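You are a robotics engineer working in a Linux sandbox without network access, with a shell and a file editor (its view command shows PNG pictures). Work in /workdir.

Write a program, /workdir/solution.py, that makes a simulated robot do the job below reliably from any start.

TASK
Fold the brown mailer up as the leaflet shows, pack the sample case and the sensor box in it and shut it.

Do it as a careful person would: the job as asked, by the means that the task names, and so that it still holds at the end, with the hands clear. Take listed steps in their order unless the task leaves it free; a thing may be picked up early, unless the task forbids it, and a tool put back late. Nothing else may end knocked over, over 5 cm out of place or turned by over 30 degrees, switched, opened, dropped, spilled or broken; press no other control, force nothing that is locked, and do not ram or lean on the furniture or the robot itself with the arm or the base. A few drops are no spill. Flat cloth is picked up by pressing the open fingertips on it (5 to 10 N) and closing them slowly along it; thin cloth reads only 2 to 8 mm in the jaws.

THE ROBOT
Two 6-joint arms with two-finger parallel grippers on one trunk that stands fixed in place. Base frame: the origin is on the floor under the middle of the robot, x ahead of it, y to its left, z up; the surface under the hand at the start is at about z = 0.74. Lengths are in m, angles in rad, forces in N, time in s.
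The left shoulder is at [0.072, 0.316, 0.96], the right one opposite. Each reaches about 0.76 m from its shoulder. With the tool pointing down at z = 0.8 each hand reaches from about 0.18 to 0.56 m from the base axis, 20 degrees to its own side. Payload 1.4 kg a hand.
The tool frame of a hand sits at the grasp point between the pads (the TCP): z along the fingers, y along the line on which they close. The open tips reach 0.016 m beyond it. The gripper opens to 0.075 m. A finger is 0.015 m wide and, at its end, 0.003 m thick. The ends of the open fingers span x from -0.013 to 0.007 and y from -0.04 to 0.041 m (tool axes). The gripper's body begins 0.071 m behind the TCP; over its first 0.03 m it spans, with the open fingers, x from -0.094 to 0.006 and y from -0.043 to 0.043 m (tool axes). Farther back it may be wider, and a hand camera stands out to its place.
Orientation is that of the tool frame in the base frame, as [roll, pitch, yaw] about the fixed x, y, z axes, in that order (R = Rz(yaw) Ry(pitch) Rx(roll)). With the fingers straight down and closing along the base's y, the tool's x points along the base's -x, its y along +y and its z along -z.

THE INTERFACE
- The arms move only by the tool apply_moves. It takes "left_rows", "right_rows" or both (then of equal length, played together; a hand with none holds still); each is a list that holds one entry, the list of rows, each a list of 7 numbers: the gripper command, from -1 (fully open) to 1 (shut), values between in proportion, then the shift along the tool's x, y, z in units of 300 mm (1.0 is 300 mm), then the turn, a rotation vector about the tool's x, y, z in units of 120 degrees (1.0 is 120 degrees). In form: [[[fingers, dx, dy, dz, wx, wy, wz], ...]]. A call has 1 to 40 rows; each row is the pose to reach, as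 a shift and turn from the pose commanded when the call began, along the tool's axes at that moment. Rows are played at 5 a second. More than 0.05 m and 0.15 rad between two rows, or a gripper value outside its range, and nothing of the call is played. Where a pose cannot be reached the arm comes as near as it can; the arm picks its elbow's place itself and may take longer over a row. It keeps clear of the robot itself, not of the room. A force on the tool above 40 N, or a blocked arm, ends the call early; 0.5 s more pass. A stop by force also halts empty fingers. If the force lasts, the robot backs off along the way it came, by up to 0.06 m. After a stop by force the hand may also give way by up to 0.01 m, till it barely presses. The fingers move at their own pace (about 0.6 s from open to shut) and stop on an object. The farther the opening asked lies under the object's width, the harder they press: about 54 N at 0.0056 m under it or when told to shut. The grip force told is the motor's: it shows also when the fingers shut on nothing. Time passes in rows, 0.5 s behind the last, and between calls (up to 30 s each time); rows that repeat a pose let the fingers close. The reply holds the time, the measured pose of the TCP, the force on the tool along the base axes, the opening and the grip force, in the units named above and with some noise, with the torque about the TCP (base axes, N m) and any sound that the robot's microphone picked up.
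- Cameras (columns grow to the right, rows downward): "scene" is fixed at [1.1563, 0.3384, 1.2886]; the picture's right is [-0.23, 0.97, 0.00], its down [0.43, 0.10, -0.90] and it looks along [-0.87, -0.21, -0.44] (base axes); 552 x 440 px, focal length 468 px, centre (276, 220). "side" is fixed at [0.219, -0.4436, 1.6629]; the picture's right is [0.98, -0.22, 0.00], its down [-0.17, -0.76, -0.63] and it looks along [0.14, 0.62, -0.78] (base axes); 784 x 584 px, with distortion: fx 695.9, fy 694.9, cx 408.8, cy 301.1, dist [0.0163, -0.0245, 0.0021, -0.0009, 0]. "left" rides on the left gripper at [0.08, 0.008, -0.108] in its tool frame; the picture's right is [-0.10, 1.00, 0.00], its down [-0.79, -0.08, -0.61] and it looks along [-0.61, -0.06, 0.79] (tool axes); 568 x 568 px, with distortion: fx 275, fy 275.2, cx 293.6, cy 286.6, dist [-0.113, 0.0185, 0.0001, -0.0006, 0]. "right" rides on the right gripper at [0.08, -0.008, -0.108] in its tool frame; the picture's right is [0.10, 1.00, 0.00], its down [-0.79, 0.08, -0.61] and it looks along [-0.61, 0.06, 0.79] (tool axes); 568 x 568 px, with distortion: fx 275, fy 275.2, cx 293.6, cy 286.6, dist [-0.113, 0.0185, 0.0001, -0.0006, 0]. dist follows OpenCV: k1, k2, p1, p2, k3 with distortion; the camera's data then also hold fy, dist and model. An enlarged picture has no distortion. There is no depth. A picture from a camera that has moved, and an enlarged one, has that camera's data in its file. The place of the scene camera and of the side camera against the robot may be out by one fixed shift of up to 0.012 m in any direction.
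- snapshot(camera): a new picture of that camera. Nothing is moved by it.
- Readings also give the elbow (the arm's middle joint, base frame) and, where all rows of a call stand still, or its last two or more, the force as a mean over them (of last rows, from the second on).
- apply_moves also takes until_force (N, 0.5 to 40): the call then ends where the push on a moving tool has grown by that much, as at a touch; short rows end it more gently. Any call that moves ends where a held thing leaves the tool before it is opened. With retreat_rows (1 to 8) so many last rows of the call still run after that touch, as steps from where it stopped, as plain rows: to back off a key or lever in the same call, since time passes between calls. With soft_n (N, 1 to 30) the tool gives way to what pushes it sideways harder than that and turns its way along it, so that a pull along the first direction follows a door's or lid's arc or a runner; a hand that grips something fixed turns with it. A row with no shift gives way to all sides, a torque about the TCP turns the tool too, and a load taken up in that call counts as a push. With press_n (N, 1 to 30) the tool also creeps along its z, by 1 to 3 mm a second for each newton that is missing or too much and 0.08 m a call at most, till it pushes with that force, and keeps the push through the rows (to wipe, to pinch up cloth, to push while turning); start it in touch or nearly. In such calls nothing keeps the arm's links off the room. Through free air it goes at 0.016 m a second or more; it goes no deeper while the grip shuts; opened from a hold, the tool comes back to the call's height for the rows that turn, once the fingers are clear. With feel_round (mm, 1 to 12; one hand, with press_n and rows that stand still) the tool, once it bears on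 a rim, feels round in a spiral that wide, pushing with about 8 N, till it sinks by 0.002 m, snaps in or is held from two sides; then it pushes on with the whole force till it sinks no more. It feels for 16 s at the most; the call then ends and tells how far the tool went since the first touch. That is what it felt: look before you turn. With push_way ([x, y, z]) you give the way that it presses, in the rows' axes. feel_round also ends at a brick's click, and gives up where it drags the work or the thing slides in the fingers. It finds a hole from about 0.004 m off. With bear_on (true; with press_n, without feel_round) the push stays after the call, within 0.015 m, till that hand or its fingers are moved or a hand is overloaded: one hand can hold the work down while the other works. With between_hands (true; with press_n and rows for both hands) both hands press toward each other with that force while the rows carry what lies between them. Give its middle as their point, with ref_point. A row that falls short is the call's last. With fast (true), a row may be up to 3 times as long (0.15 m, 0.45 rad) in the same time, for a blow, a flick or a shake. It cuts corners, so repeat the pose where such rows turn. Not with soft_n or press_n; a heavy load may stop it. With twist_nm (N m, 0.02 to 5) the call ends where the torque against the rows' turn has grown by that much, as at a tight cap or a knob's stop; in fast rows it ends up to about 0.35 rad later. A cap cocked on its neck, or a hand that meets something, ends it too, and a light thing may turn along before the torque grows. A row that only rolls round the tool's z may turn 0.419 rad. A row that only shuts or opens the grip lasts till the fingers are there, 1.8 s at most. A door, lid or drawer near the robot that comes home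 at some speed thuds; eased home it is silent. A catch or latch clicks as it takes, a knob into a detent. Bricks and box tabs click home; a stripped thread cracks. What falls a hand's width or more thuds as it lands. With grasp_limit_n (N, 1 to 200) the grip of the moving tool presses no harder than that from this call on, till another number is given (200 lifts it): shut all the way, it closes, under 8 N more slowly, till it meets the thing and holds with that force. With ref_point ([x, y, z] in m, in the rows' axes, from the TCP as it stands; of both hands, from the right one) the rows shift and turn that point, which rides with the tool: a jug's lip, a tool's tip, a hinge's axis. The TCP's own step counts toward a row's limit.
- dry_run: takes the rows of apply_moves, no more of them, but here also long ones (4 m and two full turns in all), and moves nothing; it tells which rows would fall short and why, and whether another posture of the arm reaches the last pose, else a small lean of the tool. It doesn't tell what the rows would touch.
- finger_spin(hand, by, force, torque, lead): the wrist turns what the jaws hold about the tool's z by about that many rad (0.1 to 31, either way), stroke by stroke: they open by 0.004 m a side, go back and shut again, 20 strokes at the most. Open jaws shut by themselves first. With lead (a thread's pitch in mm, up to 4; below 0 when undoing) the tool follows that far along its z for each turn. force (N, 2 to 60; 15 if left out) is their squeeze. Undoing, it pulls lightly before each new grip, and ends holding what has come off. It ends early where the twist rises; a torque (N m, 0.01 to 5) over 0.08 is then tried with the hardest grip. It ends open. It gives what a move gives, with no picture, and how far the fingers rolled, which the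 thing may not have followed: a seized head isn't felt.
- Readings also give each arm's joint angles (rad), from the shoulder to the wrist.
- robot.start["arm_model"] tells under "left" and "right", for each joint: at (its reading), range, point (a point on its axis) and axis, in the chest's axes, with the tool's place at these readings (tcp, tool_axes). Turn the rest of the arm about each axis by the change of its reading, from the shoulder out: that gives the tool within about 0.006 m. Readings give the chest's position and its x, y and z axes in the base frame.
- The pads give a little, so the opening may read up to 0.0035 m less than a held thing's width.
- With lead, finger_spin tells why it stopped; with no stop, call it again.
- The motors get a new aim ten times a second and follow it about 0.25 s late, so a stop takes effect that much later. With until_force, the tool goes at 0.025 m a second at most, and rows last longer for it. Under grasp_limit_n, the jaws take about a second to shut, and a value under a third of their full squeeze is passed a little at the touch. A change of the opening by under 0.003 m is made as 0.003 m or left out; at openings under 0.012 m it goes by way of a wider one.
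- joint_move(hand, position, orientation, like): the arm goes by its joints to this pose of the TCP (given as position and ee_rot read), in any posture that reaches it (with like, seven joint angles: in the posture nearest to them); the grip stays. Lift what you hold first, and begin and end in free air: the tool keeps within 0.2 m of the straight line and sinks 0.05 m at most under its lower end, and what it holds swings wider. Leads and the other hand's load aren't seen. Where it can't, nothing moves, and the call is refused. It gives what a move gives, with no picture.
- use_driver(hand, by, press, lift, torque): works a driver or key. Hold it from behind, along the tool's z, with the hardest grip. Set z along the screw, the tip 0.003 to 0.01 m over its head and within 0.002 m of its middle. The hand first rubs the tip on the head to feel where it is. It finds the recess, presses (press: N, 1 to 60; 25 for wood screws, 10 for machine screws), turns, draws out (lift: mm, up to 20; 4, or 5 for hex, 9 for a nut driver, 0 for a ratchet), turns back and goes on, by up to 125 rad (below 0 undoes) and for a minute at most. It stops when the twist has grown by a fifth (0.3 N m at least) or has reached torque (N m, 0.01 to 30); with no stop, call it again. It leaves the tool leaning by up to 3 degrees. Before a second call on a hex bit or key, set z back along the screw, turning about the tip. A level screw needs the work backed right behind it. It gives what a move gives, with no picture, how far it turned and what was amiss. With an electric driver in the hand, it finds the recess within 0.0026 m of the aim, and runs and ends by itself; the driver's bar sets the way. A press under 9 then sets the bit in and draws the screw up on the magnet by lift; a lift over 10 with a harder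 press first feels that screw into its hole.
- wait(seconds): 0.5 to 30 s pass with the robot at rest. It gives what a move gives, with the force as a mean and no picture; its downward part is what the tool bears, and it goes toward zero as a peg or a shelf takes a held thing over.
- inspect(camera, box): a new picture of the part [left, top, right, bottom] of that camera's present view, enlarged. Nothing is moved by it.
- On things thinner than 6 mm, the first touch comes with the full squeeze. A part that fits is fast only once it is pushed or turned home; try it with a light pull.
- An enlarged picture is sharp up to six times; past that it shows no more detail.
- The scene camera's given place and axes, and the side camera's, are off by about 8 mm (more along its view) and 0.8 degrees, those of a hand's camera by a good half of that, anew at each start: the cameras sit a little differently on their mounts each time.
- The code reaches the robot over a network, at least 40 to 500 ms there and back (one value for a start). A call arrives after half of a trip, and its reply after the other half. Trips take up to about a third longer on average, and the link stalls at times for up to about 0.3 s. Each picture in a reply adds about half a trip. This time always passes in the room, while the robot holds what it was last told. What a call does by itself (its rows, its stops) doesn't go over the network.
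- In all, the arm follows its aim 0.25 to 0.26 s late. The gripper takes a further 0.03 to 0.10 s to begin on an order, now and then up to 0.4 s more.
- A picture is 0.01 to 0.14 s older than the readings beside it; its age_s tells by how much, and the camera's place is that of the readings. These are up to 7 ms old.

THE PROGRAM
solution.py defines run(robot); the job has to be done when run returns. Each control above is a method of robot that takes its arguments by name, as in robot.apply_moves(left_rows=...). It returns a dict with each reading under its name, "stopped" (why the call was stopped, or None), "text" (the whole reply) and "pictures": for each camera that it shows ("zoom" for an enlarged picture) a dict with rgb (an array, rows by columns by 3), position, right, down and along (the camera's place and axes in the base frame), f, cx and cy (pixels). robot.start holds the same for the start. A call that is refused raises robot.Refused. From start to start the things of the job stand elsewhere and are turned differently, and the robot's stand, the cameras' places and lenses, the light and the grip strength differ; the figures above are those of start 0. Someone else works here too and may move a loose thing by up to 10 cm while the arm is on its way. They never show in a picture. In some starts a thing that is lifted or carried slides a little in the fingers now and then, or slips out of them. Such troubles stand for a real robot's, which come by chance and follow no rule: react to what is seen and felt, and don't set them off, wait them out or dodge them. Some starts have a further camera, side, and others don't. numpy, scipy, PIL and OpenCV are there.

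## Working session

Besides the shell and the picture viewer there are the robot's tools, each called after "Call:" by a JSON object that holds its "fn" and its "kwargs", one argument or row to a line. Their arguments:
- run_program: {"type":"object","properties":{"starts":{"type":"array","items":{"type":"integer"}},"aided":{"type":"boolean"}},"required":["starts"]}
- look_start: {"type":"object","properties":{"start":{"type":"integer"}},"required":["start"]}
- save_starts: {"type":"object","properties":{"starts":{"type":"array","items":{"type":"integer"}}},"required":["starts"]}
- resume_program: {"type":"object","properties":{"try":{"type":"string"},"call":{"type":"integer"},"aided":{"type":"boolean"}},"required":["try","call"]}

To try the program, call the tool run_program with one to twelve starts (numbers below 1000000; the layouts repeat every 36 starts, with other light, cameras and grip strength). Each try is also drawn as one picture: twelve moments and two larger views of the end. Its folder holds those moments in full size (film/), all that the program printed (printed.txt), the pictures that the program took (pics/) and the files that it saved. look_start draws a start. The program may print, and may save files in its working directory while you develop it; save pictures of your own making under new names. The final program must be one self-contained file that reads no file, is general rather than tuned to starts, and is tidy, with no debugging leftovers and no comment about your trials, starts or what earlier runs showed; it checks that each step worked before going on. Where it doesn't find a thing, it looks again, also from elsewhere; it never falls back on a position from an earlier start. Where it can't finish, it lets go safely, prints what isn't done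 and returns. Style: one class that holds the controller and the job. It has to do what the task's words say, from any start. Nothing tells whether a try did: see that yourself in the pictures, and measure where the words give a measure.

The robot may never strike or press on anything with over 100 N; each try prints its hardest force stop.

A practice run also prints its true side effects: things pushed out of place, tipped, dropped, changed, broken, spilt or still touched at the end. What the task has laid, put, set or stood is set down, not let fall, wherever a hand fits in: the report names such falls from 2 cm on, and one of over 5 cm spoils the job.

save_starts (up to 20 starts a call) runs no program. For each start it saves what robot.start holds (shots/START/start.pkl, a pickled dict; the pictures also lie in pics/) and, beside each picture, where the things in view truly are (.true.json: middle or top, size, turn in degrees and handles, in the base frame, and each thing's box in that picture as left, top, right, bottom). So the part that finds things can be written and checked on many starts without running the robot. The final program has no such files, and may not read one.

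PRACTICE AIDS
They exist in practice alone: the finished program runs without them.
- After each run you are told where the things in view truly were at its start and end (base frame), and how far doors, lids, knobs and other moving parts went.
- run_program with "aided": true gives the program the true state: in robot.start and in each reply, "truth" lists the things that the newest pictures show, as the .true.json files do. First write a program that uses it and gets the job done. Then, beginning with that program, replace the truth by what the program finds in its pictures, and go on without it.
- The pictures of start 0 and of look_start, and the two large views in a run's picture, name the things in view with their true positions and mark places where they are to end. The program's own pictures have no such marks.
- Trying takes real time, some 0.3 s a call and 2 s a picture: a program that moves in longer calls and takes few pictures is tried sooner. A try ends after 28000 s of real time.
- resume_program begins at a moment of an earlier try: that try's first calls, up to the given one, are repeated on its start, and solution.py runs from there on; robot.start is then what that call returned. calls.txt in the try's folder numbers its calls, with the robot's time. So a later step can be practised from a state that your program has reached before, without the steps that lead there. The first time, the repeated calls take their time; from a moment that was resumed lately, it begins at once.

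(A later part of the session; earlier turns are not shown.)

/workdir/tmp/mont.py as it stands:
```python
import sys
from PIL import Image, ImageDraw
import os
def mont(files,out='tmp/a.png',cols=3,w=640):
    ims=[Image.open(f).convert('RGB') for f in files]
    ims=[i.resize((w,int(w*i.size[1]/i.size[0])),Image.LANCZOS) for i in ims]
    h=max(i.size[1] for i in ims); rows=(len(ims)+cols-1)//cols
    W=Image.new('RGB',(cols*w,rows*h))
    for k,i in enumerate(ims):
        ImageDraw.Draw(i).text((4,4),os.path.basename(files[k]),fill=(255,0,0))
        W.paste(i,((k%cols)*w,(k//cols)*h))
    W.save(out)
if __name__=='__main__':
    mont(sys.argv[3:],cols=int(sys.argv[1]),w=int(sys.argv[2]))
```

```bash
cd /workdir && ls dev tmp | head -100 && wc -l dev/*.py solution.py && cat dev/mk.sh tmp/last.sh
```

```text
dev:
col0.py
e1.py
e2.py
e3.py
e4.py
e5.py
fake.py
flat0.py
kin0.py
lib0.py
lib1.py
lib2.py
mk.sh
st.py
util.py

tmp:
a.png
beam.py
beam2.py
c.py
c2.py
c3.py
c4.py
c5.py
c6.py
cal.pkl
cal9.pkl
calb14.pkl
calb30.pkl
calb9.pkl
d.py
fake
g.py
geo.py
h1.py
kin.py
kp.py
last.sh
mont.py
off.py
rect.py
side0.png
side1.png
side2.png
sph.py
sum.py
t.py
tip.py
top.py
   19 dev/col0.py
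   22 dev/e1.py
   35 dev/e2.py
   16 dev/e3.py
   16 dev/e4.py
   15 dev/e5.py
   22 dev/fake.py
   35 dev/flat0.py
   31 dev/kin0.py
   47 dev/lib0.py
   88 dev/lib1.py
   98 dev/lib2.py
  224 dev/st.py
   12 dev/util.py
  508 solution.py
 1188 total
# usage: sh dev/mk.sh "run/checkpoint" "stage(b)" ...
F=$1; shift
cat dev/lib0.py dev/kin0.py dev/lib1.py dev/col0.py dev/lib2.py dev/st.py > solution.py
python3 - "$F" "$@" >> solution.py <<'P'
import sys; print('FROM=%r; STAGES=%r'%(sys.argv[1],sys.argv[2:]))
P
python3 dev/fake.py
[ -n "$F" ] && python3 -c "import pickle;print('resume at call',pickle.load(open('/workdir/runs/$F.pkl','rb'))['n'])"
rm -f tmp/a.png; R=$(ls -d runs/* | sort | tail -1); echo $R; sed "s/box .* tilt 0//" $R/log.txt; python3 tmp/mont.py ${1:-4} ${2:-480} $(ls $R/pics/*.png | grep -v /000_ | tail -${3:-12})
```

```bash
cd /workdir && cat dev/lib0.py dev/kin0.py dev/lib1.py dev/col0.py
```

```text
import numpy as np, cv2, time, pickle, os
from scipy.spatial.transform import Rotation as Rot
np.set_printoptions(precision=4,suppress=True,linewidth=200)
def unit(v):
    v=np.asarray(v,float); return v/np.linalg.norm(v)
def rv(v): return Rot.from_rotvec(v).as_matrix()
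def Rz(a): return rv([0,0,a])
def frame(z,x):
    z=unit(z); x=np.asarray(x,float); x=unit(x-z*(x@z)); return np.column_stack([x,np.cross(z,x),z])
DOWN=frame([0,0,-1],[-1,0,0])
class Bot:
    def __init__(s,robot):
        s.robot=robot; s.r=robot.start
        s.cmd={h:s.read(h) for h in('left','right')}
        s.grip={h:1-2*s.r[h+'_finger_gap']/0.075 for h in('left','right')}
    def read(s,h):
        return np.array(s.r[h+'_position']),Rot.from_euler('xyz',s.r[h+'_ee_rot']).as_matrix()
    def play(s,paths,**kw):
        n=max(len(p) for p in paths.values())
        for i in range(0,n,40):
            args={}
            last={}
            for h,P in paths.items():
                P=(P+[P[-1]]*(n-len(P)))[i:i+40]
                p0,R0=s.cmd[h]
                args[h+'_rows']=[[[float(np.clip(g,-1,1))]+list(map(float,R0.T@(p-p0)/0.3))+list(map(float,Rot.from_matrix(R0.T@R).as_rotvec()/np.radians(120))) for p,R,g in P]]
                last[h]=P[-1]
            t=time.time()
            s.r=s.robot.apply_moves(**args,**kw)
            s.dt=time.time()-t
            for h,(p,R,g) in last.items(): s.cmd[h]=(p,R); s.grip[h]=g
            if s.r['stopped']: s.cmd.update({h:s.read(h) for h in paths}); break
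        return s.r
    def path(s,h,way,step=0.03,turn=0.12,hold=1):
        p,R=s.cmd[h]; g=s.grip[h]; out=[]
        for w in way:
            p1=np.asarray(w[0],float) if w[0] is not None else p; R1=w[1] if len(w)>1 and w[1] is not None else R; g=w[2] if len(w)>2 else g
            d=Rot.from_matrix(R.T@R1).as_rotvec()
            n=max(1,int(np.ceil(max(np.linalg.norm(p1-p)/step,np.linalg.norm(d)/turn))))
            for k in range(1,n+1): out.append((p+(p1-p)*k/n,R@rv(d*k/n),g))
            p,R=p1,R1
        return out+[out[-1]]*hold
    def go(s,step=0.03,turn=0.12,hold=1,kw={},**ways):
        return s.play({h:s.path(h,w,step,turn,hold) for h,w in ways.items()},**kw)
    def show(s,h,tag=''):
        p,R=s.read(h); pc,Rc=s.cmd[h]
        print(tag,h,'t',s.r['clock'],'p',p,'err',((p-pc)*1000).round(1),'rot',np.degrees(Rot.from_matrix(R@Rc.T).as_rotvec()).round(1),'F',s.r[h+'_force'],'gap',s.r[h+'_finger_gap'],'q',s.r[h+'_joint angles'],'dt %.1f'%s.dt)
SIDE={'left':1.0,'right':-1.0}
CHEST=0.96
QLO=np.array([-2.583,-1.536,0.035,-1.536,0.035,-2.059]); QHI=np.array([3.019,2.059,3.054,1.536,3.107,2.059])
Q0=np.array([0,0,np.pi/2,0,np.pi/2,0])
def chain(h):
    m=SIDE[h]
    P=np.array([[0.06,0,0],[0.08,0,0],[0.08,0,0.264],[0.325,0,0.324],[0.399,0,0.324],[0.399,0,0.324]])+[0,0.3*m,CHEST]
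    A=np.array([[0,0,-m],[0,1,0],[0,1,0],[0,1,0],[0,0,m],[-m,0,0]],float)
    return P,A,np.array([0.5653,0.3*m,CHEST+0.28]),np.array([[0,0,1.],[0,1,0],[-1,0,0]])
def fk(h,q,full=False):
    P,A,tcp,T=chain(h); R=np.eye(3); t=np.zeros(3); ps=[];ax=[]
    for i in range(6):
        ps.append(R@P[i]+t); ax.append(R@A[i])
        r=rv(A[i]*(q[i]-Q0[i])); t=t+R@(P[i]-r@P[i]); R=R@r
    if full: return R@tcp+t,R@T,np.array(ps),np.array(ax)
    return R@tcp+t,R@T
def ik(h,p,R):
    m=SIDE[h]; w=np.asarray(p)-0.1663*R[:,2]-0.044*R[:,0]-[0.06,0.3*m,CHEST]
    a=np.arctan2(w[1],w[0]); L=Rz(-a)@R; z=L[:,2]
    side=np.arcsin(np.clip(z[1],-1,1)); pitch=np.arctan2(-z[2],z[0])
    r=np.hypot(w[0],w[1])-0.02-0.074*np.cos(pitch); v=w[2]+0.074*np.sin(pitch)
    l1,l2=0.264,np.hypot(0.245,0.06); d=np.hypot(r,v)
    c=(l1*l1+d*d-l2*l2)/(2*l1*d)
    if abs(c)>1: return None
    q1=np.arctan2(r,v)-np.arccos(c)
    fore=np.arctan2(-(v-l1*np.cos(q1)),r-l1*np.sin(q1))+np.arctan2(0.06,0.245)
    x=(rv([0,pitch,0])@Rz(side)).T@L[:,0]
    roll=np.arctan2(x[1],-x[2])
    return np.array([-m*a,q1,fore-q1+np.pi/2,pitch-fore,np.pi/2+m*side,-m*roll])
def margin(q): return -9 if q is None else min((q-QLO).min(),(QHI-q).min())
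def joints(r,h): return np.delete(np.array(r[h+'_joint angles']),2)
TABLE=0.74
def grav(ps,ax,p,R):
    ms=[(1,(ps[1]+ps[2])/2,1.47),(2,(ps[2]+ps[3])/2,0.98),(3,ps[4],0.46),(4,ps[4],0.35),(5,p-0.10*R[:,2]-0.044*R[:,0],0.6)]
    return np.array([sum(np.cross(c-ps[i],[0,0,-9.81*m])@ax[i] for k,c,m in ms if k>=i) for i in range(6)])
# off6 sag6 back6 basep3 baser3 len4 camp3 camr3
MEAN=np.r_[np.zeros(6),0,0,0,0.006,0.003,0,np.radians([0.18,0.07,0.04,0.07,0.1,0.1]),0,0,0,0,-0.022,0,np.zeros(10)]
SIG=np.r_[0.015,0.02,0.02,0.035,0.03,0.045,1e-5,0.001,0.001,0.003,0.003,1e-5,[0.001]*6,[0.008]*3,[0.006]*3,[0.0026]*4,[0.003]*3,[0.005]*3]
def true_fk(h,x,q,lag,jac=False):
    p,R,ps,ax=fk(h,q,True); g=grav(ps,ax,p,R)
    p,R,ps,ax=fk(h,q+x[:6]+x[6:12]*g+x[12:18]*lag,True)
    L=np.array([unit(ps[2]-ps[1]),unit(ps[3]-ps[2]),unit(ps[4]-ps[3]),ax[1]])
    W=rv(x[21:24]); p2=W@(p+x[24:28]@L-ps[0])+ps[0]+x[18:21]
    if not jac: return p2,W@R
    J=np.c_[np.cross(ax,p-ps),ax].T
    return p2,W@R,np.c_[J,J*g,J*lag,np.eye(6)[:,:3],np.c_[np.cross(np.eye(3),p-ps[0]),np.eye(3)].T,np.r_[L.T,np.zeros((3,4))]]
FRICTION=np.radians([0.28,1.25,0.85,0.7,0.75,0.68]); KP=np.array([80,80,80,10,10,10.])
class Bot2(Bot):
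    def __init__(s,robot,cal):
        Bot.__init__(s,robot); s.cal=cal; s.n=0
        s.q={h:joints(s.r,h) for h in SIDE}; s.dir={h:np.zeros(6) for h in SIDE}; s.F={h:np.zeros(3) for h in SIDE}
        s.des={h:true_fk(h,cal[h],s.q[h],np.zeros(6)) for h in SIDE}; s.log=open('log.txt','w')
    def say(s,*a): print(*a,file=s.log,flush=True)
    def save(s,name):
        pickle.dump({k:v for k,v in s.__dict__.items() if k not in('robot','log')},open(f'{name}.pkl','wb')); s.say('CHECKPOINT',name,s.n)
    def restore(s,path): s.__dict__.update(pickle.load(open(path,'rb')))
    def true(s,h):
        q=joints(s.r,h); return true_fk(h,s.cal[h],q,np.tanh((q-ik(h,*s.cmd[h]))/0.004))
    def solve(s,h,p,R,lag):
        pa,Ra=p.copy(),R
        for i in range(3):
            q=ik(h,pa,Ra); assert q is not None,('unreachable',h,s.n,s.Rb.T@(p-s.cb)); pt,Rt=true_fk(h,s.cal[h],q,lag); pa=pa+p-pt; Ra=R@Rt.T@Ra
        return ik(h,pa,Ra)
    def mv(s,step=0.02,turn=0.09,hold=1,F={},kw={},**ways):
        paths={}
        for h,way in ways.items():
            keep=s.cmd[h]; s.cmd[h]=s.des[h]; P=s.path(h,way,step,turn,hold); s.cmd[h]=keep; out=[]
            F0=s.F[h]; F1=np.array(F.get(h,F0),float)
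            for k,(p,R,g) in enumerate(P):
                q=s.solve(h,p,R,-s.dir[h])
                if margin(q)<0: s.say('LIMIT',h,q)
                s.dir[h]=np.clip(s.dir[h]+(q-s.q[h])/0.004,-1,1); s.q[h]=q
                f=F0+(F1-F0)*min(1,(k+1)/3); pp,RR,ps,ax=fk(h,q,True)
                out.append(fk(h,q+s.dir[h]*FRICTION+np.cross(ax,pp-ps)@f/KP)+(g,))
            s.des[h]=P[-1][:2]; paths[h]=out; s.F[h]=F1
        n=max(len(p) for p in paths.values()); paths={h:[s.cmd[h]+(s.grip[h],)]+P+[P[-1]]*(n-len(P)) for h,P in paths.items()}; fine={h:[] for h in paths}
        for k in range(n):
            D={h:(P[k+1][0]-P[k][0],Rot.from_matrix(P[k][1].T@P[k+1][1]).as_rotvec()) for h,P in paths.items()}
            m=int(max(max(np.linalg.norm(a)/0.048,np.linalg.norm(w)/0.145) for a,w in D.values()))+1
            for h,P in paths.items(): fine[h]+=[(P[k][0]+D[h][0]*j/m,P[k][1]@rv(D[h][1]*j/m),P[k+1][2]) for j in range(1,m+1)]
        paths=fine; n=max(len(p) for p in paths.values()); s.n+=(n+39)//40
        c=min(apart(*[spheres(h,ik(h,*(paths[h][min(k,len(paths[h])-1)][:2] if h in paths else s.cmd[h])),0.0375*(1-(paths[h][min(k,len(paths[h])-1)][2] if h in paths else s.grip[h]))) for h in SIDE],True) for k in range(n))
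        if c[0]<0.01: s.say('CLEARANCE',s.n,c)
        for h,P in paths.items():
            c=min(selfgap(h,ik(h,p,R),0.0375*(1-g)) for p,R,g in P)
            if c<0.012: s.say('CLEARBODY',s.n,h,round(c*1e3))
        r=s.play(paths,**kw)
        for l in r['text'].split('\n'):
            if not l.startswith(('clock','left_','right_','chest','left joints','right joints')): s.say('   >',l)
        assert 'out of reach' not in r['text']
        return r
    def truth(s):
        T={t['name'].replace('brown mailer ',''):t for t in s.r.get('truth',[])}; m=T.get('brown mailer',{})
        return f"box {m.get('centre')} {m.get('yaw')} tilt {m.get('tilt')} "+' '.join(f"{''.join(w[0] for w in n.split()) if n!='lid' else n}={t['now']:.0f}" for n,t in sorted(T.items()) if 'now' in t and abs(t['now'])>0.5)
    def rep(s,h,tag=''):
        p,R=s.true(h); pd,Rd=s.des[h]
        s.say(s.n,tag,h,'tip',(s.Rb.T@(p+0.016*R[:,2]-s.cb)*1e3).round(1),'err',(s.Rb.T@(p-pd)*1e3).round(1),np.degrees(Rot.from_matrix(R@Rd.T).as_rotvec()).round(1),'F',s.r[h+'_force'],'gap',s.r[h+'_finger_gap'],s.truth())
    def look(s,centre=None,w=130,cam='side'):
        c=s.side; P=s.cb+s.Rb@(np.zeros(3) if centre is None else np.array(centre)/1e3)
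        q=np.array([c['right'],c['down'],c['along']])@(P-c['position']); u=np.array([c['cx'],c['cy']])+c['f']*q[:2]/q[2]
        s.n+=1; r=s.robot.inspect(camera='side',box=[int(u[0]-w),int(u[1]-w*0.75),int(u[0]+w),int(u[1]+w*0.75)]); s.r['truth']=r.get('truth',[])
    def snap(s,h):
        s.n+=1; r=s.robot.snapshot(camera=h); s.r['truth']=r.get('truth',[]); return r['pictures'][h]
    def W(s,at,z,x,g,pt=(0,0,16)):
        R=s.Rb@frame(z,x); return (s.cb+s.Rb@np.array(at,float)/1e3-R@np.array(pt,float)/1e3,R,g)
def setup(robot,res=None):
    b=Bot2(robot,pickle.load(open('/workdir/tmp/cal9.pkl','rb')))
    if res: b.restore(res); return b
    b.side={k:v for k,v in robot.start['pictures']['side'].items() if k!='rgb'}
    b.cb=np.array([0.429,0.132,0.74]); b.Rb=Rz(np.radians(-94.05)); return b
def dry(b,**ways):
    args={}
    for h,way in ways.items():
        p0,R0=b.cmd[h]; args[h+'_rows']=[[[float(g)]+list(map(float,R0.T@(p-p0)/0.3))+list(map(float,Rot.from_matrix(R0.T@R).as_rotvec()/np.radians(120))) for p,R,g in way]]
    b.n+=1; return b.robot.dry_run(**args)
def tipzoom(b,h,pt,w=50):
    from numpy.linalg import norm
    m=SIDE[h]; q=np.array([[-0.1*m,1,0],[-0.79,-0.08*m,-0.61],[-0.61,-0.06*m,0.79]])@(np.array(pt)/1e3-[0.08,0.008*m,-0.108]); u=np.array([293.6,286.6])+275*q[:2]/q[2]
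    b.n+=1; r=b.robot.inspect(camera=h,box=[int(u[0]-w),int(u[1]-w),int(u[0]+w),int(u[1]+w)]); b.r['truth']=r.get('truth',[])
def line(a,b,n): return list(np.linspace(a,b,n))
# spheres in tool frame (mm): x,y,z,r
BODY=np.array(line([-44,0,-100,29],[-44,0,-180,30],5)+[[x,y,-76,15] for x in(-84,-58,-32,-7) for y in(-30,-10,10,30)]+[[-86,0,-98,16]]+line([0,0,-124,6],[64,0,-124,6],5)+[[84,0,-122,18]])/1e3
FINGER=np.array([[0,1.5,13,3.5],[-4,2,4,5],[-1,4,-10,7],[-18,4,-10,7],[-3,7,-28,9],[-20,7,-28,9],[-37,7,-28,9],[-6,12,-53,13],[-30,12,-53,13],[-55,12,-53,13],[-84,12,-60,13]])/1e3
def spheres(h,q,gap):
    p,R,ps,ax=fk(h,q,True)
    F=FINGER+[0,gap/2,0,0]; T=np.vstack([BODY,F,F*[1,-1,1,1]]); hand=np.c_[p+T[:,:3]@R.T,T[:,3]]
    f=rv(ax[1]*np.arctan2(0.06,0.245))@unit(ps[3]-ps[2]); up=np.cross(f,ax[1]); d=unit(ps[4]-ps[3]); o=np.cross(d,ax[1])
    A=line(np.r_[ps[1],0.04],np.r_[ps[2],0.035],7)+[np.r_[ps[2]+s*0.018*ax[1],0.04] for s in(1,-1)]+[np.r_[ps[2]+0.055*up+0.04*f,0.042]]+line(np.r_[ps[2]+0.06*up+0.08*f,0.03],np.r_[ps[3]-0.04*f,0.03],5)+[np.r_[ps[3]+s*0.008*ax[1],0.037] for s in(1,-1)]+[np.r_[ps[3]+0.02*d+0.05*o,0.03],np.r_[ps[4]+0.055*o,0.034],np.r_[ps[4]+0.08*o,0.034]]
    return np.vstack([A,hand])
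def apart(A,B,arg=False):
    D=np.linalg.norm(A[:,None,:3]-B[None,:,:3],axis=2)-A[:,3:]-B[:,3]
    return (D.min(),)+np.unravel_index(D.argmin(),D.shape) if arg else D.min()
def selfgap(h,q,gap):
    S=spheres(h,q,gap); A=S[15:]
    d=np.c_[A[:,0]-0.160,abs(A[:,1])-0.45,abs(A[:,2]-0.835)-0.042]
    c=np.linalg.norm(np.maximum(d,0),axis=1)+np.minimum(d.max(1),0)-A[:,3]
    own=np.vstack([S[:5],[[0.06,0.3*SIDE[h],z,0.05] for z in(0.89,0.93)]])
    return min(c.min(),apart(own,S[20:]))
```

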